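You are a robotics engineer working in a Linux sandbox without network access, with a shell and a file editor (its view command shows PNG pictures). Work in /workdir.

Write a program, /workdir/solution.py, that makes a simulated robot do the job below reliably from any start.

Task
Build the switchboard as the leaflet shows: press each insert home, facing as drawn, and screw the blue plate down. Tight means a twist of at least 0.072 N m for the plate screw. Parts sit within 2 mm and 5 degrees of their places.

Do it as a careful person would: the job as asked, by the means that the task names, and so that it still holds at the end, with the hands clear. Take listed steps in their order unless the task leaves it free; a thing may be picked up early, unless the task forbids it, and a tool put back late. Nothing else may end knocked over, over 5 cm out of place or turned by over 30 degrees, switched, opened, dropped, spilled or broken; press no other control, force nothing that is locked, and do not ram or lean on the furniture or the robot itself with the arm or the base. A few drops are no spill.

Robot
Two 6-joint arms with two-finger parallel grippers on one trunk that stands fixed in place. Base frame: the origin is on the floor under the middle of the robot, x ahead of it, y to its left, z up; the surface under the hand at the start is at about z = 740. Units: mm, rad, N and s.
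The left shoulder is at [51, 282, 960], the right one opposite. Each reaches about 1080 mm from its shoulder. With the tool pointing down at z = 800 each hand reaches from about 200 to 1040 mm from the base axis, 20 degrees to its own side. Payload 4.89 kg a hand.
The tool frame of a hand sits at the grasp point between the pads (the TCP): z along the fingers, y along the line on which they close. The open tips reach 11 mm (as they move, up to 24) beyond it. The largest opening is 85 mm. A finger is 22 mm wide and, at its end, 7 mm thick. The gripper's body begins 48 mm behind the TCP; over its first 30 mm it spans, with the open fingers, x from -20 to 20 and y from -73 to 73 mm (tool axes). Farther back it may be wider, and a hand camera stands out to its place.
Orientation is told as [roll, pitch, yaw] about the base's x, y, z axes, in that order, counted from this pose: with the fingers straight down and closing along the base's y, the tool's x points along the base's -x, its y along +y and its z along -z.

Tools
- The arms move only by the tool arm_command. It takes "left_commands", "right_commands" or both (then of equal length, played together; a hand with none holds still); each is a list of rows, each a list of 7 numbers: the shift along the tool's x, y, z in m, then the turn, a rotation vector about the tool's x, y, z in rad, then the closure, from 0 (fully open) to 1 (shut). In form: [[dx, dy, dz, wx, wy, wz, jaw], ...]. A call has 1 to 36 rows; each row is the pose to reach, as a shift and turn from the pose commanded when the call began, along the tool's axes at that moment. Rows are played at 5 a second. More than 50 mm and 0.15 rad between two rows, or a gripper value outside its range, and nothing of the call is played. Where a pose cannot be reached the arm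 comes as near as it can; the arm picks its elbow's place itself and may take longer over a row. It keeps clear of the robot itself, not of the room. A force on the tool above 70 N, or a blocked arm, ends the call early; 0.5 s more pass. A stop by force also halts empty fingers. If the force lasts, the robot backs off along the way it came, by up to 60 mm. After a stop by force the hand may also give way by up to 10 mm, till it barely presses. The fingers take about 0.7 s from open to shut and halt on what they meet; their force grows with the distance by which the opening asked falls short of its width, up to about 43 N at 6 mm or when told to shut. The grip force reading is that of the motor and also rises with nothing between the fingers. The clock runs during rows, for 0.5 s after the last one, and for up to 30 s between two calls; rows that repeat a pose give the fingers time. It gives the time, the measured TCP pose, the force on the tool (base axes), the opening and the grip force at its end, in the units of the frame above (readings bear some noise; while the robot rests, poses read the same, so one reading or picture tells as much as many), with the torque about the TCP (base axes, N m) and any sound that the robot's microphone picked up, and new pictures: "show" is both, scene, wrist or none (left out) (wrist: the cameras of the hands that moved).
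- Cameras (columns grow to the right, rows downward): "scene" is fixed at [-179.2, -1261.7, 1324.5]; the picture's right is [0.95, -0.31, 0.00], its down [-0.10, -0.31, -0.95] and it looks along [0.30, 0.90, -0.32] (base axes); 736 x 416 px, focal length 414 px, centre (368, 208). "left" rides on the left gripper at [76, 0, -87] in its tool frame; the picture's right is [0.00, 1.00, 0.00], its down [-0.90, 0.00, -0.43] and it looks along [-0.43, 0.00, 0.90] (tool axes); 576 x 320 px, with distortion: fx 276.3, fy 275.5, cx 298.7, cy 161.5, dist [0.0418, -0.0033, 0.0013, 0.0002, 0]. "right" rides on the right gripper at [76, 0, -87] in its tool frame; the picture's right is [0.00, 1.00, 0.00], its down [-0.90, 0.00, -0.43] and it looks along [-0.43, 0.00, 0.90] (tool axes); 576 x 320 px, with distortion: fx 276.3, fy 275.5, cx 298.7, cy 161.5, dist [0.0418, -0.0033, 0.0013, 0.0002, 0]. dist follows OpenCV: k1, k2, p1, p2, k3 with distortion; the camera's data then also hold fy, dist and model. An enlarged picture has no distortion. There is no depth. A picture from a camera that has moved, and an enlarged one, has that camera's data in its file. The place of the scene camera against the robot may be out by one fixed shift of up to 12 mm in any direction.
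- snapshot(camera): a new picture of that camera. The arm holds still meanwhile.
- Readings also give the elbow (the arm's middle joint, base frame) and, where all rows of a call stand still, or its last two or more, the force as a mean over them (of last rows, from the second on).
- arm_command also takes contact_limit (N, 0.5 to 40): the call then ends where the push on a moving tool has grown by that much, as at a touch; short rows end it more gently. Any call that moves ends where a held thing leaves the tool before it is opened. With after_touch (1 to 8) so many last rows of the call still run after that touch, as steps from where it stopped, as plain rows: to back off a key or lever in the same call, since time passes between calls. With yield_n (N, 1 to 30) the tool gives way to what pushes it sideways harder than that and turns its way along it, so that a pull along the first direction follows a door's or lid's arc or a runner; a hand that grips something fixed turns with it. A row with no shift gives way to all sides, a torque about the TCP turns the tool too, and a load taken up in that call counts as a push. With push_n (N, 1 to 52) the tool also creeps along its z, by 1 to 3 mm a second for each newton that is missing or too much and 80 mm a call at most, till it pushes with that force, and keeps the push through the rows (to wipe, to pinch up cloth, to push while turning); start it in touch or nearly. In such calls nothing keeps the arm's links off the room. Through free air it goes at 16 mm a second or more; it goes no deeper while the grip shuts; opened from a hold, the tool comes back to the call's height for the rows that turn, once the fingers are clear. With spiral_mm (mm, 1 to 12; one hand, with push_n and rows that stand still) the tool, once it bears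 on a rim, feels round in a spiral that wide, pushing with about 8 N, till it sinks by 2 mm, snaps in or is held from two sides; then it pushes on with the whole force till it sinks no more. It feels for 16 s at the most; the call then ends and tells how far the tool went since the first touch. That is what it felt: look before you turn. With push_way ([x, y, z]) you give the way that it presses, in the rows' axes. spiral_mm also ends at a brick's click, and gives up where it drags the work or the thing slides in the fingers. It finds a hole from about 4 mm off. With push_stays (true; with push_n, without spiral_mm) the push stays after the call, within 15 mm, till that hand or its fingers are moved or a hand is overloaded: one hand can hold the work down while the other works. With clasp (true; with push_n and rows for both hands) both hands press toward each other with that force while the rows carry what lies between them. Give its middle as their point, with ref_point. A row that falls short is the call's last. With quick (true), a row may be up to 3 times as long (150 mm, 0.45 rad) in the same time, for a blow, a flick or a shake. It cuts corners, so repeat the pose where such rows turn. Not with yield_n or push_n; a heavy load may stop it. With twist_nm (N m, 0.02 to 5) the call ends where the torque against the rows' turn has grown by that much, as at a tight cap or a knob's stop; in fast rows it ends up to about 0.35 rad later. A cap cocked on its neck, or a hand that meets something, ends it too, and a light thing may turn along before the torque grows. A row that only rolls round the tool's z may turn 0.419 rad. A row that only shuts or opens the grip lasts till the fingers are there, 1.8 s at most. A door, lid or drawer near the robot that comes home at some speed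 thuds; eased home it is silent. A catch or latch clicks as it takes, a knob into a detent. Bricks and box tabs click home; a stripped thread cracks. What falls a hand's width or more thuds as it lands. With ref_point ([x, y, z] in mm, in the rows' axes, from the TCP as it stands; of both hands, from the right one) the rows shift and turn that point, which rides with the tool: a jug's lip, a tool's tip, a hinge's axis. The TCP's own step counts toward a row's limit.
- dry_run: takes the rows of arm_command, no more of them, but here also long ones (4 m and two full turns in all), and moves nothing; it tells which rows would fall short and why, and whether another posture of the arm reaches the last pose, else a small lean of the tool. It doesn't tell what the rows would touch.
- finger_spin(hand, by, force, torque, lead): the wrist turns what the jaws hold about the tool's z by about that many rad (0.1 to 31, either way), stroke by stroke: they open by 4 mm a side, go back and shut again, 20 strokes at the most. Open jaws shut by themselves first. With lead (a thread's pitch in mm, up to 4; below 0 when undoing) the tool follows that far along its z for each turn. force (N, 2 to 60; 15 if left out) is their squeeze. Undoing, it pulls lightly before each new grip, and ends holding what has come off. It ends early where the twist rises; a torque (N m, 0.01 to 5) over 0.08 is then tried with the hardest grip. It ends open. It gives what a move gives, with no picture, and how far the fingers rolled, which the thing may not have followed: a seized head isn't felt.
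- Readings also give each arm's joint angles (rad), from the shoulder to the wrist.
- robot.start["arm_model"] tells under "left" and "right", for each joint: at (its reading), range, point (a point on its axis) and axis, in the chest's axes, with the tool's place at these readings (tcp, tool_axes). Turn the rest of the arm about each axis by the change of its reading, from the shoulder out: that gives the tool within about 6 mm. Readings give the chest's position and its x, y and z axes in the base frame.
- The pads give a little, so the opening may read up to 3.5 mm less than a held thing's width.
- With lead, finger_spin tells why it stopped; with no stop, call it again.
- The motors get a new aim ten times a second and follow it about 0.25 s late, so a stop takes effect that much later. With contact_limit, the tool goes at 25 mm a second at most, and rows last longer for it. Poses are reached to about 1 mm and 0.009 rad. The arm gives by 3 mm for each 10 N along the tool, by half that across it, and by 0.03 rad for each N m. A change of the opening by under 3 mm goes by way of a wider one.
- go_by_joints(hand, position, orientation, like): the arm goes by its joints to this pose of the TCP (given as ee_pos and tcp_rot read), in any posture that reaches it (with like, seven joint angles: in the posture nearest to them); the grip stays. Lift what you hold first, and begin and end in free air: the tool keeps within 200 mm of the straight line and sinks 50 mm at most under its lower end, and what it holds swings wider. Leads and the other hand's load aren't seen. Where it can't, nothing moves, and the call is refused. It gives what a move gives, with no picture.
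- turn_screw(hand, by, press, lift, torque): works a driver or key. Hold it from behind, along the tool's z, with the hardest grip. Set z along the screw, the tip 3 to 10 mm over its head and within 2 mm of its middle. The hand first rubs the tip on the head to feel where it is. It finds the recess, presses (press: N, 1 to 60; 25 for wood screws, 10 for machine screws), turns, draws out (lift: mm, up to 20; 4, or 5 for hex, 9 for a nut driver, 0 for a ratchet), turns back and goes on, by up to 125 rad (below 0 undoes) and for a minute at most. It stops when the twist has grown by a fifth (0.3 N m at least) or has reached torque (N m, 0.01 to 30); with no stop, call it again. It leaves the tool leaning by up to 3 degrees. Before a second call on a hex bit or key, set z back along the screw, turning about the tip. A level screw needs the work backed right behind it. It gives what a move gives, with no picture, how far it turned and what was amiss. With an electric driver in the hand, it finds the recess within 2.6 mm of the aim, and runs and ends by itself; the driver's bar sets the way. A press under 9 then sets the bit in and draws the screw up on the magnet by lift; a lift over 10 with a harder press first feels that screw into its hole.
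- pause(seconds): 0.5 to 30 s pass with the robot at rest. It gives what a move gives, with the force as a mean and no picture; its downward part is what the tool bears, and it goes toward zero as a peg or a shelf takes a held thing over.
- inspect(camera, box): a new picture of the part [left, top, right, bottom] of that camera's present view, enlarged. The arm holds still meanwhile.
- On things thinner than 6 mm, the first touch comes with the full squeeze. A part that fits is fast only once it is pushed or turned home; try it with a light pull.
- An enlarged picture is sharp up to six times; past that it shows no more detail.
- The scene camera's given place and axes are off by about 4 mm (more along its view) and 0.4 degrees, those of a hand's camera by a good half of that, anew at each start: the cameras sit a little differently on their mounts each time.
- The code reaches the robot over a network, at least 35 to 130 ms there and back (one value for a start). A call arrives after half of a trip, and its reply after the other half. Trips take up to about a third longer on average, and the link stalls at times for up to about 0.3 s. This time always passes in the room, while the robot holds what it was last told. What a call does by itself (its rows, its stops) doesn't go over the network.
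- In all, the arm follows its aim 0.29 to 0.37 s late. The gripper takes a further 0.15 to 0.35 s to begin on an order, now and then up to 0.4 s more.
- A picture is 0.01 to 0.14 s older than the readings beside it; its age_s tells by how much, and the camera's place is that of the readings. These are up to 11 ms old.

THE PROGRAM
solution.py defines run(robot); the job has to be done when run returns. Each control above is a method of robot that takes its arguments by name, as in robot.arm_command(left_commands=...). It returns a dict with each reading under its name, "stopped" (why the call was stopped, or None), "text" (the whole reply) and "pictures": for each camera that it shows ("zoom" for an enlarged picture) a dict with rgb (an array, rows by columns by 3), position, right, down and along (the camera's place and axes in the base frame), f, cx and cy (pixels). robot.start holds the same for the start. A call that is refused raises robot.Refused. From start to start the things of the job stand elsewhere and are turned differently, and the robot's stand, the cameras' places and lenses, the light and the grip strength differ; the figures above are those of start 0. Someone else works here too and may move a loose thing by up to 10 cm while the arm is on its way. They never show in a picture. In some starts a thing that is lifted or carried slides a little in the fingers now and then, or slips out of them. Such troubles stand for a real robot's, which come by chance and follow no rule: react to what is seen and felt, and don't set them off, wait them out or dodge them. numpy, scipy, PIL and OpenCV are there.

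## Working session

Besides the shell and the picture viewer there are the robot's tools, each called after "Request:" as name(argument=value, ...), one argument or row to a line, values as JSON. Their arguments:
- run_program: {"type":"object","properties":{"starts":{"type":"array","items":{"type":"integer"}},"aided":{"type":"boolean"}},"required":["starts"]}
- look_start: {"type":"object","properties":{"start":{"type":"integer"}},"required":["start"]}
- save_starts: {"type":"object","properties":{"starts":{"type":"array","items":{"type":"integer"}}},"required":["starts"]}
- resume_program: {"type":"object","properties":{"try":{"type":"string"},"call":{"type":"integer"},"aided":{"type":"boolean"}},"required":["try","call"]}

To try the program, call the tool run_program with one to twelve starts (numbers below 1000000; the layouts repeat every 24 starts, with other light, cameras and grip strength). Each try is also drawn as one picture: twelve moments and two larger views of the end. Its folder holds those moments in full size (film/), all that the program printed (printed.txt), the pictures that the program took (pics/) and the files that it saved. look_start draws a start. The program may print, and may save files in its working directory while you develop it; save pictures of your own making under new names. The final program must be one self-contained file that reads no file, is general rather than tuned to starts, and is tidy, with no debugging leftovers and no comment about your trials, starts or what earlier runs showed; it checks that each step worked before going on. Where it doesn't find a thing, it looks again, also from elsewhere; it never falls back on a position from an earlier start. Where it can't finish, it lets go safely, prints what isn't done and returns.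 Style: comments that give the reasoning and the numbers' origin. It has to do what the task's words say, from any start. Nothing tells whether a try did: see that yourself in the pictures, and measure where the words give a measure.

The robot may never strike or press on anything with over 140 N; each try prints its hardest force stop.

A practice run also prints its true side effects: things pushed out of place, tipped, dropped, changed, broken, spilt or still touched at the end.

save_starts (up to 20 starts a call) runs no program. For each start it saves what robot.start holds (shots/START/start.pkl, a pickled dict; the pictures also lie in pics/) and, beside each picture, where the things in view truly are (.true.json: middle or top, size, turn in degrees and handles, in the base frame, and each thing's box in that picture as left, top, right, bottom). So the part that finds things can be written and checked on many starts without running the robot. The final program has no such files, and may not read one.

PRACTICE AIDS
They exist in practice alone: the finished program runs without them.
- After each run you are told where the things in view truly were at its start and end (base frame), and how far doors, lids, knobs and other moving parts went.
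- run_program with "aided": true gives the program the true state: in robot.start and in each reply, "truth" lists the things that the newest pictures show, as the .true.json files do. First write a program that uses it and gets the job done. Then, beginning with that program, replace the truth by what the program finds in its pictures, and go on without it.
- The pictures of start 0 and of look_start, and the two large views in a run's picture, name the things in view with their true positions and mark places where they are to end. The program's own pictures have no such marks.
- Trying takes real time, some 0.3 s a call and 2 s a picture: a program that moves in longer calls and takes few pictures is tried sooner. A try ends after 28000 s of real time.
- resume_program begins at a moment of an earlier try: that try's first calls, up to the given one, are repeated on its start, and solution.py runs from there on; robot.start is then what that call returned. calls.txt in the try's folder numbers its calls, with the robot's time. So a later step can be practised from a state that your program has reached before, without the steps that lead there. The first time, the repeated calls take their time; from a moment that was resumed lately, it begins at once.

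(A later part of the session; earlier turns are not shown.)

```bash
cd /workdir; wc -l src/*.py; cat src/50_job.py
```

```text
    69 src/10_basics.py
   290 src/20_shapes.py
   208 src/30_vision.py
   252 src/35_search.py
    72 src/37_bench.py
   274 src/40_arm.py
   271 src/42_place.py
   206 src/45_plan.py
   499 src/50_job.py
  2141 total


# ------------------------------------------------------------------------------------ the job

SEATED = RIM + SHEET - SHANK                    # the height of a screw's tip when it is down
STARTED = 4.8                                   # it stands this much higher as its thread takes
QUARTER = 0.2                                   # an M5 screw sinks so far in a quarter turn
RECESS = 3.2                                    # the screwdriver's tip sinks so far into a head
DOWN_LEVEL = HEAD - RECESS                      # its height over the plate in a head that is down
SWEEP = 0.88                                    # to each side: a quarter turn, and the tip's play
PRESS = 6.0                                     # keeps the tip in the recess
TWIST = 0.14                                    # N m: the 0.072 asked, and room for the noise
OVERHEAD = 130.0                                # the screwdriver is turned up and down this high


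class Job(Planner):
    """The steps of the leaflet."""

    TRIES = 12                                  # for each part; a relay uses one up, too

    def __init__(self, robot):
        super().__init__(robot)
        self.tight = 0                          # the count of screws that are
        self.home = None                        # where the screwdriver was first taken

    # ---- taking and leaving

    def pick(self, plan):
        """Takes a thing.  It may have been moved, so it is looked at all the way down."""
        arm, thing, grasp = plan.arm, plan.thing, plan.grasp
        shape, others, thing.pose = thing.shape, self.scene(thing), plan.pose
        arm.asked = opening = grasp.width + PLAY + 40 * abs(plan.skew)

        def goal(back=0.0):
            return askew(shape, thing.pose, plan.skew) @ grasp.tool @ shift(z=-back)

        self.travel(arm, goal(75))
        pose, grade = recognise([arm.look(corners(shape, thing.pose), 15)], shape, thing.pose,
                                others, 8)
        if grade > self.LIKELY:
            thing.pose = pose
        elif self.measure(thing) < self.LIKELY:
            thing.known = False
            raise Trouble("it is not where it was seen")
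        distance, angle = gap(thing.pose, plan.pose)
        if distance > 10 or angle > 0.3:
            raise Trouble("it lies otherwise than it seemed from afar")
        arm.asked = opening
        self.travel(arm, goal(45))

        thing.known = False                     # from here on, a failure leaves its place in doubt
        if shape is DRIVER and self.home is None:
            self.home = guises(shape, thing.pose)[0]
        arm.creep(goal(1))
        arm.servo(goal(), 0.6, 0.02)
        if self.follow(arm, thing, others) < self.FAINT:
            raise Trouble("it is not between the fingers")
        arm.servo(goal(), 1.0, 0.04)
        arm.grip(0)
        if not grasp.width - 4.5 < arm.opening < grasp.width + 3:
            closed = arm.opening
            arm.grip(max(closed, grasp.width) + PLAY)
            raise Trouble(f"the fingers closed to {closed:.0f} mm, not {grasp.width:.0f}")
        # Closing has lined it up with the pads; the picture tells the rest.
        off = inverse(goal()) @ arm.pose
        thing.pose = arm.pose @ shift(-off[0, 3], 0, -off[2, 3]) @ inverse(grasp.tool)
        self.follow(arm, thing, others, (0.5, 0.5, 0.05, 0, 0, 0.02 * (shape is not SCREW)))
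        arm.load, arm.width = thing, grasp.width
        arm.hold(thing.pose)
        if not self.comes_up(arm):
            arm.release(PLAY)
            raise Trouble("it does not come up")

    def follow(self, arm, thing, others, freedom=None):
        """Fits a thing at the fingers anew.  Gives the grade."""
        view = arm.look(corners(thing.shape, thing.pose))
        pose, grade = fit([view], thing.shape, thing.pose,
                          freedom or leeway(thing.shape, thing.pose), others=others)
        if grade > self.FAINT:
            thing.pose = pose
        return grade

    def comes_up(self, arm):
        """A light pull: 4 N is more than any loose part weighs, and less than the board."""
        arm.play(arm.path(arm.pose, shift(z=12) @ arm.pose, 4.0), contact_limit=4.0)
        return not arm.stopped

    def check_hold(self, arm):
        """A carried thing may have slid down between the pads, or swung about their axis."""
        shape, pose = arm.load.shape, arm.load.pose
        view = arm.look(corners(shape, pose), 10)
        across = np.cross(arm.pose[:3, 1], UP)
        axes = np.array([across, np.cross(UP, across), UP]).T

        def fitted(*freedom):
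            return max((fit([view], shape, shift(z=-drop) @ pose, freedom, (3, 1.5, 0.6),
                            self.scene(), axes) for drop in (0, 4)), key=lambda result: result[1])

        if shape is PLATE:
            seen, grade = fitted(1, 1, 3, 0.02, 0.05, 0.02)
        else:
            # One view tells a small thing's tilt only to 0.1 rad and its slide to 1.5 mm, so a
            # tilt has to fit clearly better, and a lesser slide is not believed.
            seen, grade = fitted(0.05, 0.05, 3, 0, 0, 0)
            swung, better = fitted(0.05, 0.3, 3, 0, 0.1, 0)
            if better > grade + 0.15 and gap(swung, pose)[1] > 0.1:
                seen, grade = swung, better
            elif gap(seen, pose)[0] < 1.5:
                return
        if grade > self.LIKELY:
            arm.hold(seen)
            if gap(seen, pose)[1] > 0.2:
                raise Trouble("it has swung in the fingers")

    def bear(self, arm, force, **options):
        """Goes down till the push is borne and the hand sinks no more."""
        for _ in range(5):
            height = arm.pose[2, 3]
            arm.push(force, 10, **options)
            if arm.force[2] > force / 2 and height - arm.pose[2, 3] < 1:
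                return
        raise Trouble("nothing bears it")

    def set_down(self, arm, pose):
        thing = arm.load
        if thing.shape is DRIVER:
            arm.rise(max(TABLE + OVERHEAD - corners(DRIVER, thing.pose)[:, 2].min(), 0))
            self.travel(arm, shift(z=OVERHEAD) @ pose @ inverse(arm.held))
        self.travel(arm, shift(z=55) @ pose @ inverse(arm.held))
        (self.check_driver if thing.shape is DRIVER else self.check_hold)(arm)
        arm.creep(shift(z=4) @ pose @ inverse(arm.held))
        arm.servo(shift(z=3) @ pose @ inverse(arm.held), 2, 0.05)
        self.bear(arm, 3)
        arm.release(PLAY)
        arm.move(arm.pose @ shift(z=-30), stride=6.0)
        thing.pose, thing.known = shift(*(thing.pose - pose)[:2, 3]) @ pose, True

    def recover(self):
        """Leaves what is held on a free place, or at its home, and gets the hand clear."""
        arm = self.busy
        for _ in range(3):
            try:
                if arm.load:
                    grasp = Grasp(inverse(arm.held), arm.width, 0.0)
                    spot = self.resting_place(arm, arm.load.shape, grasp,
                                              self.spots_for(arm.load, arm),
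                                              self.hazards(arm.load))[1]
                    if arm.load.shape is DRIVER and self.homing(arm, grasp).cost < math.inf:
                        spot = self.homing(arm, grasp).seat
                    if spot is None:
                        break
                    self.set_down(arm, spot)
                arm.rise(40)
                return
            except Trouble as trouble:
                print(f"While getting clear: {trouble}")
        if arm.load:                            # no free place could be had: where it is, then
            arm.push(3, 36)
            arm.release(PLAY)
        arm.rise(40)

    # ---- putting in place

    def over(self, arm, seat, height):
        """The tool's pose that has the load that high over its seat."""
        return shift(z=height) @ self.base @ seat @ inverse(arm.held)

    def height_over(self, arm, seat):
        return arm.pose[2, 3] - self.over(arm, seat, 0)[2, 3]

    def sight_board(self, arm):
        """Takes the board's pose from where the hand is.  Gives the view, or None if the board
        was not close to where it had been."""
        view = arm.look()
        if self.track_board([view]):
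            return view
        if not self.track_board([view], 25):
            self.find_board(arm)
        return None

    def bring(self, arm, seat, height):
        """Carries the load over its seat, and looks at both from there.  Gives the view."""
        for _ in range(3):
            self.travel(arm, self.over(arm, seat, height))
            self.check_hold(arm)
            view = self.sight_board(arm)
            if view:
                return view
        raise Trouble("the board does not show under the hand")

    def snaps(self, arm, seat):
        """Presses the load home.  Its catch takes about 10 N and is heard; failing that, a light
        pull tells.  Giving way sideways lets the bay's walls centre it; where it stands on top
        of them, 10 mm up, it feels round for the bay."""
        for attempt, force in enumerate((12, 12, 20)):
            if attempt and self.height_over(arm, seat) > 6:
                arm.push(12, 6, spiral_mm=3)
            else:
                arm.push(force, 12, yield_n=2)
            if "snap" in arm.text:
                return True
        arm.ease()
        return not self.comes_up(arm)

    def press_in(self, arm, seat):
        for _ in range(3):
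            # From 50 mm it clears all that is in the base; from 14 mm its foot is 3 mm over the
            # bay's walls.
            first = self.bring(arm, seat, 50)
            arm.move(self.over(arm, seat, 45))
            arm.creep(self.over(arm, seat, 18))
            self.track_board([first, arm.look()], 2)
            arm.move(self.over(arm, seat, 14), stride=3.0)
            arm.servo(self.over(arm, seat, 14), 0.5, 0.008)
            if self.snaps(arm, seat):
                arm.release(6)
                return
            arm.rise(30)
        raise Trouble("it does not snap in")

    def lay_plate(self, arm, seat):
        """Its windows have 0.9 mm of play round the inserts, which stand up to 22 mm over it."""
        for _ in range(4):
            first = self.bring(arm, seat, 45)
            arm.move(self.over(arm, seat, 35))
            arm.creep(self.over(arm, seat, 25))
            self.track_board([first, arm.look()], 2)
            arm.servo(self.over(arm, seat, 24), 0.4, 0.004, 8)
            arm.play(arm.path(arm.pose, self.over(arm, seat, 13), 4.0), contact_limit=3.0)
            if not arm.stopped:
                arm.servo(self.over(arm, seat, 13), 0.4, 0.004, 8)
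            self.bear(arm, 6, yield_n=1)
            if self.height_over(arm, seat) > 6:
                arm.push(6, 6, spiral_mm=3)
            if self.height_over(arm, seat) < 3:
                arm.release(3.5)                # the inserts leave the fingers no more room
                return
            arm.rise(30)
        raise Trouble("it does not go down over the inserts")

    def start_screw(self, arm, seat):
        """Its tip goes 11.7 mm into the hole before the thread takes."""
        for _ in range(3):
            self.bring(arm, seat, SHANK + 30)
            arm.move(self.over(arm, seat, SHANK + 24))
            arm.creep(self.over(arm, seat, SHANK + 3))
            arm.servo(self.over(arm, seat, SHANK + 2), 0.3, 0.05, 10)
            self.bear(arm, 3, yield_n=1)
            for _ in range(2):                  # on the plate's rim, then on the base's
                if self.height_over(arm, seat) > STARTED + 4:
                    arm.push(4, 6, spiral_mm=3)
            if abs(self.height_over(arm, seat) - STARTED) <= 4:
                arm.release(4)
                return
            arm.rise(30)
        raise Trouble("it does not find its hole")

    def use(self, shape, endings, work):
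        """Takes a thing of that shape and does the work with it; after a failure, anew."""
        failures = 0
        for _ in range(self.TRIES):
            for thing in self.loose:
                if thing.shape is shape and not thing.known:
                    self.seek(thing)
            try:
                plan = self.plan(shape, endings(), 0.3 * max(0, failures - 1))
                self.pick(plan)
                if plan.seat is not None:
                    work(plan.arm, plan.seat)
                    return plan
                self.set_down(plan.arm, plan.spot)
            except Trouble as trouble:
                print(f"The {shape.name}: {trouble}; trying again.")
                failures += 1
                self.recover()
        raise Trouble(f"the work with the {shape.name} failed again and again")

    def install(self, shape, seats):
        """Gets a thing of that shape into one of the seats.  Gives the seat."""
        plan = self.use(shape, lambda: self.endings(shape, seats),
                        {PLATE: self.lay_plate, SCREW: self.start_screw}.get(shape, self.press_in))
        self.loose.remove(plan.thing)
        self.fitted.append((shape, shift(z=STARTED * (shape is SCREW)) @ plan.seat))
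        plan.arm.rise(30)
        return plan.seat

    # ---- the screwdriver

    def upright(self, arm, spot, height, swing=0.0):
        """The screwdriver's pose with its tip that high over a spot of the plate.  The hand is on
        the arm's side of it, swung round it by that angle."""
        point = carry(self.base, [*spot, RIM + SHEET + height])
        return shift(*point) @ turn(z=arm.bearing(point) + math.pi + swing)

    def poised(self, arm, *where):
        return self.upright(arm, *where) @ inverse(arm.held)

    def tip_height(self, arm):
        return arm.load.pose[2, 3] - self.base[2, 3] - RIM - SHEET

    def check_driver(self, arm):
        """It may have slid down between the pads, or swung about their axis."""
        pose, view = arm.load.pose, arm.look(corners(DRIVER, arm.load.pose))
        starts = [nudged(pose, np.array([0, 0, -drop, 0, swing, 0]), pose[:3, :3],
                         middle(DRIVER, pose)) for drop in (0, 5) for swing in (0, -0.07, 0.07)]
        seen, grade = max((fit([view], DRIVER, start, (1, 0.3, 3, 0.02, 0.05, 0), (3, 1.5, 0.6),
                               self.scene(), pose[:3, :3], strictly) for start in starts),
                          key=lambda result: result[1])
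        if grade > self.FAINT:
            arm.hold(seen)
        return grade > self.FAINT

    def sight_tip(self, arm):
        """Fits the tip, and the corner of the board under it, in one enlarged picture.  Tells
        whether the tip was within 3 mm of its place; a slide would look just like a swing."""
        pose = arm.load.pose
        view = arm.look(pose[None, :3, 3], 28)
        seen, grade = fit([view], DRIVER, pose, (0.1, 0.1, 0.01, 0.02, 0.05, 0), (2.5, 1.2, 0.5),
                          self.scene(), pose[:3, :3], lambda marks, outline: marks)
        if grade < self.LIKELY:
            return False
        arm.hold(seen)
        view.blinds.append((DRIVER, seen))
        base, grade = fit([view], self.board_shape(), self.base, (1, 1, 0.01, 0, 0, 0.002))
        if grade > self.LIKELY:
            self.base = base
        return gap(seen, pose)[0] < 3

    def lower_tip(self, arm, by):
        """A picture tells only the line on which the tip lies.  Takes it to be that much lower on
        this line: the screwdriver has slid along its axis and swung about its middle."""
        pose = arm.load.pose
        line, axis = (pose - arm.pose @ arm.mount @ arm.fix)[:3, 3], pose[:3, 2]
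        way = -by * line / line[2]
        change = np.append(way @ axis * axis, np.cross(way, axis) / (DRIVER.size[2] / 2))
        arm.hold(nudged(pose, change, np.eye(3), middle(DRIVER, pose)))

    def find_tip(self, arm, hole):
        """Touches the plate beside a screw, which tells how far the tip stands out."""
        spot = hole[0] - math.copysign(15, hole[0]), hole[1]
        for _ in range(3):
            self.travel(arm, self.poised(arm, spot, 45))
            if not self.check_driver(arm):
                raise Trouble("it does not show in the fingers as it was taken")
            if self.sight_board(arm):
                break
        arm.move(self.poised(arm, spot, 40))
        arm.creep(self.poised(arm, spot, 12))
        arm.play(arm.path(arm.pose, self.poised(arm, spot, -8), 1.5), contact_limit=2.0)
        if not arm.stopped:
            raise Trouble("its tip does not meet the plate")
        self.lower_tip(arm, self.tip_height(arm))
        self.sight_tip(arm)

    def wind_back(self, arm, hole, height):
        """Lifts the tip to that height, and only then swings to where a stroke starts.  Under the
        push the hand has given 0.45 mm for each newton."""
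        height += 0.45 * max(arm.force[2], 0)
        lift, pose = height - self.tip_height(arm), arm.load.pose
        start = wrap(yaw_of(pose) - arm.bearing(pose[:3, 3]) - math.pi)
        swings = np.linspace(start, SWEEP, math.ceil(abs(SWEEP - start) / arm.SWING) + 1)
        arm.play([shift(z=share * lift) @ arm.pose for share in (0.5, 1, 1, 1)]
                 + [self.poised(arm, hole, height, swing) for swing in (*swings, SWEEP)])

    def stroke(self, arm, hole):
        """Turns a screw on by a quarter turn, swinging the hand round the screwdriver.  Tells
        whether the screw bore the twist."""
        arm.servo(self.poised(arm, hole, self.tip_height(arm), SWEEP), 0.6, 0.05, 3)
        arm.push(PRESS, 6)
        if self.tip_height(arm) < -1:
            return False
        # Each push swings the screwdriver in the pads a little, so the hand draws it back.
        pose = arm.load.pose
        back = np.clip(0.5 + 40 * (norm(lean_of(inverse(arm.held))) - SLANT), -1.5, 2.0)
        tip = shift(*pose[:3, 3]) @ turn(z=yaw_of(pose))
        arm.press(PRESS, [tip @ turn(z=-2 * SWEEP * share) @ shift(x=back * share) @ inverse(tip)
                          @ arm.pose for share in np.arange(1, 14) / 13], twist_nm=TWIST)
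        return "torque" in arm.stopped

    def tighten(self, arm, index):
        """Runs a screw down, till it has borne the twist in two strokes running.

        The height of the tip tells that it is in the recess.  Where it is far off what the
        strokes so far should give, the tip is found anew.
        """
        hole, since, stops = self.fitted[index][1][:2, 3], 0, 0
        for _ in range(60):                     # it takes 25 strokes
            if not since:
                self.find_tip(arm, hole)
                level = STARTED + DOWN_LEVEL
            self.wind_back(arm, hole, level + RECESS + 3.5)
            if not self.sight_tip(arm):
                since = 0
                continue
            stopped = self.stroke(arm, hole)
            height = self.tip_height(arm)
            level = max(level - QUARTER, DOWN_LEVEL) if since else height
            if abs(height - level) > 1.2 or not 0.3 < level < STARTED + DOWN_LEVEL + 1:
                since = stops = 0
                continue
            self.lower_tip(arm, (height - level) / 2)
            self.fitted[index] = SCREW, shift(*hole, SEATED + max(level - DOWN_LEVEL, 0))
            stops = (stops + 1) * stopped
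            since = (since + 1) % 10 or stopped
            if stops > 1:
                arm.move(shift(z=15) @ arm.pose, stride=4.0)
                if level > DOWN_LEVEL + 2:
                    raise Trouble(f"a screw binds {level - DOWN_LEVEL:.1f} mm over the plate")
                return
        raise Trouble("a screw does not come tight")

    def drivers(self):
        """The arms that can swing the screwdriver round the next screw, as endings."""
        grasp, hazards = final_grasps(DRIVER)[0], self.hazards()
        plans = [Plan(max(self.strain(arm, self.upright(arm, HOLES[self.tight], height, swing)
                                      @ grasp.tool, grasp, hazards)
                          for height in (0, 15) for swing in (-SWEEP, 0, SWEEP)),
                      arm, grasp, np.eye(4)) for arm in self.arms]
        return sorted((plan for plan in plans if plan.cost < math.inf), key=lambda plan: plan.cost)

    def drive(self, arm, _):
        arm.rise(OVERHEAD)
        while self.tight < len(HOLES) and arm in [plan.arm for plan in self.drivers()]:
            self.tighten(arm, self.tight - len(HOLES))
            self.tight += 1
        self.recover()

    def homing(self, arm, grasp):
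        """The cheapest way to lay the screwdriver where it was first taken, as an ending.  At
        the edge of reach it may lie 20 mm and 0.4 rad off."""
        hazards, plans = self.hazards(), []
        for way in np.zeros(2), *(20 * heading(k * math.pi / 4) for k in range(8)):
            for angle in np.arange(-4, 5) / 10:
                pose = shift(*way) @ askew(DRIVER, self.home, angle)
                cost = (self.strain(arm, pose @ grasp.tool, grasp, hazards) + 0.1 * norm(way)
                        + self.SKEW * abs(angle))
                plans.append(Plan(cost, arm, grasp, pose))
        return min(plans, key=lambda plan: plan.cost)

    def put_back(self):
        """Fetches the screwdriver home if it had to be left elsewhere."""
        thing = next(thing for thing in self.loose if thing.shape is DRIVER)
        if (not thing.known or norm(middle(DRIVER, thing.pose) - middle(DRIVER, self.home)) > 30
                or thing.pose[:3, 2] @ self.home[:3, 2] < math.cos(0.45)):
            self.use(DRIVER, lambda: sorted(
                (self.homing(arm, grasp) for arm in self.arms for grasp in other_grasps(DRIVER)),
                key=lambda plan: plan.cost), self.set_down)

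    # ---- the whole

    def faults(self):
        """Looks at the board from three sides.  Gives the parts that do not show in their seats."""
        centre = carry(self.base, [0, 0, RIM])
        views = self.views_of(self.nearest(centre), centre,
                              [(angle, 0.35, 250) for angle in (-1.5, 0, 1.5)],
                              corners(BASE, self.base))
        self.track_board(views)
        parts, faults = self.board(), []
        for index, (shape, pose) in enumerate(parts[1:]):
            seen, grade = fit(views, shape, pose, (1, 1, 3, 0, 0, 0.03), (4, 2, 1),
                              parts[:index + 1] + parts[index + 2:])
            if shape is not SCREW and (grade < self.FAINT or gap(seen, pose)[0] > 2.5):
                faults.append(index)
        return faults

    def build(self):
        self.survey()
        for shape, seat in INSERTS:
            self.install(shape, [seat])
        for index in self.faults():
            print(f"The {self.fitted[index][0].name} does not show as home.")
        self.install(PLATE, [shift(z=RIM)])
        # The plate has more play than the screws, so all four are started before any is tightened.
        free = [shift(x, y, SEATED) for x, y in HOLES]
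        while free:
            used = self.install(SCREW, free)
            free = [seat for seat in free if gap(seat, used)[0] > 1]
        self.fitted[-len(HOLES):] = [(SCREW, shift(*hole, SEATED + STARTED)) for hole in HOLES]
        while self.tight < len(HOLES):
            self.use(DRIVER, self.drivers, self.drive)
        self.put_back()
        for index in self.faults():
            print(f"Not done: the {self.fitted[index][0].name} does not show as home.")


def run(robot):
    job = Job(robot)
    try:
        job.build()
    except Trouble as trouble:
        left = [thing.shape.name for thing in job.loose] if job.loose or job.fitted else ["all"]
        print(f"Stopped: {trouble}.  Not put in: {', '.join(left) or 'nothing'}.  "
              f"Screws tight: {job.tight} of 4.")
    try:
        job.recover()
        for arm in job.arms:
            job.park(arm)
    except Trouble as trouble:
        print(f"The hands are not parked: {trouble}.")
```

```bash
cd /workdir; cat src/42_place.py
```

```text
# ------------------------------------------------------------------- looking and getting about

class Thing:
    """A loose thing.  While its place is not known, pose tells where to look first."""

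    def __init__(self, shape, pose, known=True):
        self.shape, self.pose, self.known = shape, pose, known


class Workplace:
    """What is known of the bench, and how the arms get about and look there."""

    SURE, LIKELY, FAINT = 0.65, 0.45, 0.3       # grades; wrong shapes seldom get over 0.4
    HEADROOM = 10.0                             # kept between a travelling hand and all else

    def __init__(self, robot):
        self.arms = Arm(robot, "right"), Arm(robot, "left")
        self.busy = self.arms[0]                # one arm works at a time, the other is parked
        self.bench = Bench()
        self.chance = np.random.default_rng(0)
        self.base = None                        # the base's pose
        self.fitted = []                        # shapes with their seats in the base's frame
        self.loose = []

    def board(self):
        if self.base is None:
            return []
        return [(BASE, self.base)] + [(shape, self.base @ seat) for shape, seat in self.fitted]

    def scene(self, without=None):
        return self.board() + [(thing.shape, thing.pose) for thing in self.loose
                               if thing.known and thing is not without]

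    # ---- getting about

    def skyline(self):
        """The height to keep over, 12 mm wide of things; a stray insert may stand anywhere."""
        heights = np.maximum(self.bench.heights(self.scene()), self.bench.clutter)
        return self.bench.grown(np.maximum(heights, TABLE + REGULATOR.size[2]), 12) + self.HEADROOM

    def sunk(self, points, layer):
        """How far the points lie under a layer of heights, at the most."""
        return float((self.bench.under(layer, points) - points[:, 2]).max())

    def route(self, arm, goal):
        """Goes up, over what is in the way, and down.  Under the skyline it feels its way."""
        skyline, goal = self.skyline(), arm.drawn_in(goal)
        poses, lifts = [arm.pose, *arm.path(arm.pose, goal, 30.0)], []
        for pose in poses:
            points = arm.body(pose, max(arm.opening, arm.asked))
            if arm.load:
                points = np.vstack([points, carry(pose @ arm.held, arm.load.shape.points)])
            lifts.append(max(0.0, self.sunk(points, skyline)))
        levels = np.array([pose[2, 3] for pose in poses]) + lifts
        levels = np.minimum(np.maximum.accumulate(levels),
                            np.maximum.accumulate(levels[::-1])[::-1])
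        poses = [arm.drawn_in(shift(z=level - pose[2, 3]) @ pose)
                 for pose, level in zip(poses, levels)]
        # The arm lags and would cut the first corner, so it waits there for two rows.
        arm.move(*poses[:1] * (2 if lifts[0] else 0), *poses, stride=40.0, rest=2)
        if lifts[-1] > self.HEADROOM / 2:
            arm.creep(goal)
        elif lifts[-1]:
            arm.move(goal)

    def park(self, arm):
        if gap(arm.pose, arm.parked)[0] > 30:
            self.route(arm, arm.parked)

    def travel(self, arm, goal):
        self.park(self.arms[arm is self.arms[0]])
        self.busy = arm
        self.route(arm, goal)

    def nearest(self, point):
        """The arm to look at a point with: the one at work, unless it is a long way for it."""
        return min(self.arms, key=lambda arm: max(norm((point - arm.foot)[:2]), 900)
                   - 40 * (arm is self.busy))

    # ---- looking

    def views_of(self, arm, point, sights, box=None):
        """Pictures of a point.  A sight is the turn from the arm's bearing, slant and distance.

        A sight that is out of reach or too near to something is swung toward the arm.
        """
        skyline, views, outward = self.skyline(), [], arm.bearing(point)
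        if not arm.load:
            arm.asked = 85.0                    # wide open, the fingers leave the middle free
        for angle, slant, distance in sights:
            for swing in np.arange(0, 1, 0.08):
                pose = (shift(*point) @ leaning(swing * heading(outward)) @ shift(*-point)
                        @ arm.aim(point, outward + angle, slant, distance))
                if arm.reaches(pose, 10) and self.sunk(arm.body(pose, 85), skyline) <= 0:
                    self.travel(arm, pose)
                    views.append(arm.look(box, 20))
                    break
        return views

    def overview(self, arm, x, y, distance):
        point = np.array([x, y, TABLE])
        return self.views_of(arm, point, [(-arm.bearing(point), 0.2, distance)])

    def board_shape(self):
        """The base with all that is in it, as one shape."""
        board = Shape("board", BASE.size)
        for shape, seat in (BASE, np.eye(4)), *self.fitted:
            board.merge(shape, seat[:3, 3])
        return board

    def track_board(self, views, reach=6.0):
        """Each push shifts the board a little, so its pose is taken anew.  Tells if it shows."""
        board, others = self.board_shape(), self.scene()[len(self.board()):]
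        pose = sweep(views, board, self.base, reach, reach / 80, others)
        pose, grade = fit(views, board, pose, (3, 3, 0.7, 0, 0, 0.03), others=others)
        if grade > self.LIKELY:
            self.base = pose
        return grade > self.LIKELY

    def find_board(self, arm):
        """Looks for the board from high up, from one place after the other."""
        board = self.board_shape()
        for y, x in itertools.product((-100, -400, 200, -650, 450), (760, 1000, 520)):
            for view in self.overview(arm, x, y, 450):
                places = scan([Evidence(view, [])], board, shift(z=TABLE),
                              np.array([x - 250, y - 350]), np.array([x + 300, y + 350]), 8)
                found = [recognise([view], board, pose, [], 12) for pose, _ in places]
                pose, grade = max(found, key=lambda result: result[1], default=(None, 0))
                if grade > self.SURE:
                    self.base = pose
                    return
        raise Trouble("the wooden base was not found")

    def measure(self, thing):
        """Looks at a thing from close by; from all round unless it stands upright."""
        shape, pose = thing.shape, thing.pose
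        upright = is_level(shape, pose) and tilt_of(pose) < 0.1
        sights = [(angle, 0.35 if upright else 0.5, max(190, 1.1 * shape.size.max()))
                  for angle in ((-0.8, 0.8) if upright else (-2.3, -0.8, 0.8, 2.3))]
        point = middle(shape, pose)
        views = self.views_of(self.nearest(point), point, sights, corners(shape, pose))
        if not views:
            return 0.0
        thing.pose, grade = recognise(views, shape, pose, self.scene(thing), 7)
        return grade * self.is_vacant(thing)

    def is_vacant(self, thing):
        """Whether the thing, less a skin of 3 mm, is clear of the bench and of known things."""
        core = []
        for low, high in thing.shape.boxes():
            if high[2] - low[2] > 1:
                skin = np.minimum(3, (high - low) / 2)
                core += itertools.product(*np.linspace(low + skin, high - skin, 3).T)
        core = carry(thing.pose, core)
        for shape, pose in self.scene(thing):
            points, boxes = carry(inverse(pose), core)[:, None], shape.boxes()
            if ((points > boxes[:, 0]) & (points < boxes[:, 1])).all(2).any():
                return False
        return core[:, 2].min() > TABLE - 1.5

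    def guesses(self, views, shape, point):
        """Poses near a point where the views may show a shape, lying anyhow; the best first."""
        scene, low, high = self.scene(), point[:2] - 150, point[:2] + 150
        evidence = [Evidence(view, scene) for view in views]
        poses = [pose for way in resting(shape)
                 for pose, _ in scan(evidence, shape, shift(z=TABLE) @ way, low, high, 2,
                                     lambda spots: self.bench.under(self.bench.open, spots))]
        # It may also lean on other things or lie on the board, where something odd shows.
        spots = grid_of(low, high, 3.0, TABLE)
        spots[..., 2] = self.bench.under(self.bench.grown(self.bench.heights(scene), 4), spots)
        odd, free = np.array([item.read(item.odd, spots + UP * shape.size.min() / 2)
                              for item in evidence]).transpose(1, 0, 2, 3)
        spots = spots[((odd * free).sum(0) > 0.5 * free.sum(0) + 0.1)
                      & (self.bench.under(self.bench.bare, spots) > 0)]
        if len(spots):
            poses += breed(evidence, shape, spots, self.chance)
        found = [recognise(views, shape, pose, scene, 4) for pose in poses]
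        found = [(pose, grade) for pose, grade in found
                 if grade > self.FAINT and self.is_vacant(Thing(shape, pose))]
        if not found:
            return []
        gain = gains(evidence, shape, np.array([pose for pose, _ in found]))
        # Edges and colours count alike; a level pose is likelier than a tilted one.
        worth = [grade + 0.7 * share + 0.1 * is_level(shape, pose)
                 for (pose, grade), share in zip(found, gain / abs(gain).max())]
        return [found[k][0] for k in np.argsort(worth)[::-1] if gain[k] > 0]

    def seek(self, thing):
        """Looks for a thing where it was last, then farther and farther round."""
        shape, last = thing.shape, middle(thing.shape, thing.pose) * [1, 1, 0] + TABLE * UP
        points = grid_of(last[:2] - 880, last[:2] + 880, 220, TABLE).reshape(-1, 3)
        near_bare = self.bench.grown(self.bench.bare * (self.bench.clutter <= TABLE), 80)
        points = [point for point in points if self.bench.under(near_bare, point)]
        for point in [last] + sorted(points, key=lambda point: norm(point - last))[:20]:
            first = self.chance.uniform(-0.5, 0.5)
            views = self.views_of(self.nearest(point), point + 15 * UP,
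                                  [(first + angle, 0.35, 290) for angle in (-1.9, 0, 1.9)])
            if not views:
                continue
            self.track_board(views)
            best, tried = (self.LIKELY, None), []
            for pose in self.guesses(views, shape, point):
                if len(tried) < 3 and best[0] < self.SURE and all(
                        gap(pose, other)[0] > 4 for other in tried):
                    tried.append(pose)
                    guess = Thing(shape, pose)
                    best = max(best, (self.measure(guess), guess.pose), key=lambda pair: pair[0])
            if best[1] is not None:
                thing.pose, thing.known = best[1], True
                return
        raise Trouble("it was not found on the bench")

    # ---- the first look round

    def calibrate(self, arm):
        """Five views of the base tell where the camera sits, and where this arm has the base."""
        sights = (0, 0.1, 240), (0, 0.55, 200), (1.5, 0.3, 270), (2.6, 0.15, 230), (-1.5, 0.3, 270)
        for _ in range(3):
            views = self.views_of(arm, carry(self.base, [0, 0, RIM]), sights,
                                  corners(BASE, self.base))
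            if len(views) > 2:
                pose, grade = recognise(views, BASE, arm.calibrate(views, self.base), [], 1)
                if grade > self.SURE:
                    if arm is self.arms[0]:
                        self.base = on_table(*pose[:2, 3], yaw_of(pose))
                    arm.agree(pose[:3, 3], self.base[:3, 3])
                    return
            arm.fix = np.eye(4)
            self.find_board(arm)
        raise Trouble(f"the {arm.side} camera got no good views of the base")

    def survey(self):
        """Finds the board, maps the bench round it, and finds the loose things."""
        self.find_board(self.arms[0])
        views = []
        # A view from 400 mm holds 300 by 500 mm sharply enough; eight of them overlap well.
        for arm, rows in zip(self.arms, ((-20, -270), (230, 480))):
            self.calibrate(arm)
            for x, y in (-110, rows[0]), (170, rows[0]), (170, rows[1]), (-110, rows[1]):
                views += self.overview(arm, *self.base[:2, 3] + (x, y), 400)
        wanted = collections.Counter([PLATE, DRIVER] + [shape for shape, _ in INSERTS] + [SCREW] * 4)
        low, high = self.base[:2, 3] - (300, 620), self.base[:2, 3] + (400, 620)
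        for kinds in [shape for shape in wanted if shape is not SCREW], [SCREW]:
            evidence = [Evidence(view, self.scene()) for view in views]
            allowed = self.bench.open & (self.bench.grown(self.bench.heights(self.scene()), 10)
                                         <= TABLE)
            guesses = []
            for shape in kinds:
                for pose, likeness in scan(evidence, shape, shift(z=TABLE) @ resting(shape)[0],
                                           low, high, 2 * wanted[shape] + 4,
                                           lambda spots: self.bench.under(allowed, spots)):
                    pose, grade = recognise(views, shape, pose, self.scene(), 4)
                    guesses.append((grade + likeness, grade, Thing(shape, pose)))
            guesses.sort(key=lambda guess: -guess[0])
            # What is plain from afar is taken at once.  The rest, and screws and screwdriver, whose
            # tips are a few pixels wide from there, get a close look once the map tells the way.
            for close in False, True:
                for _, grade, thing in guesses:
                    if wanted[thing.shape] and self.is_vacant(thing) and thing not in self.loose:
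                        if (self.measure(thing) > self.LIKELY if close and grade > self.FAINT
                                else grade > self.SURE and not is_round(thing.shape)):
                            self.loose.append(thing)
                            wanted[thing.shape] -= 1
                self.learn(views)
        self.loose += [Thing(shape, self.base, False) for shape in wanted.elements()]

    def learn(self, views):
        scene = self.scene()
        self.bench.learn([Evidence(view, scene) for view in views], scene)
```

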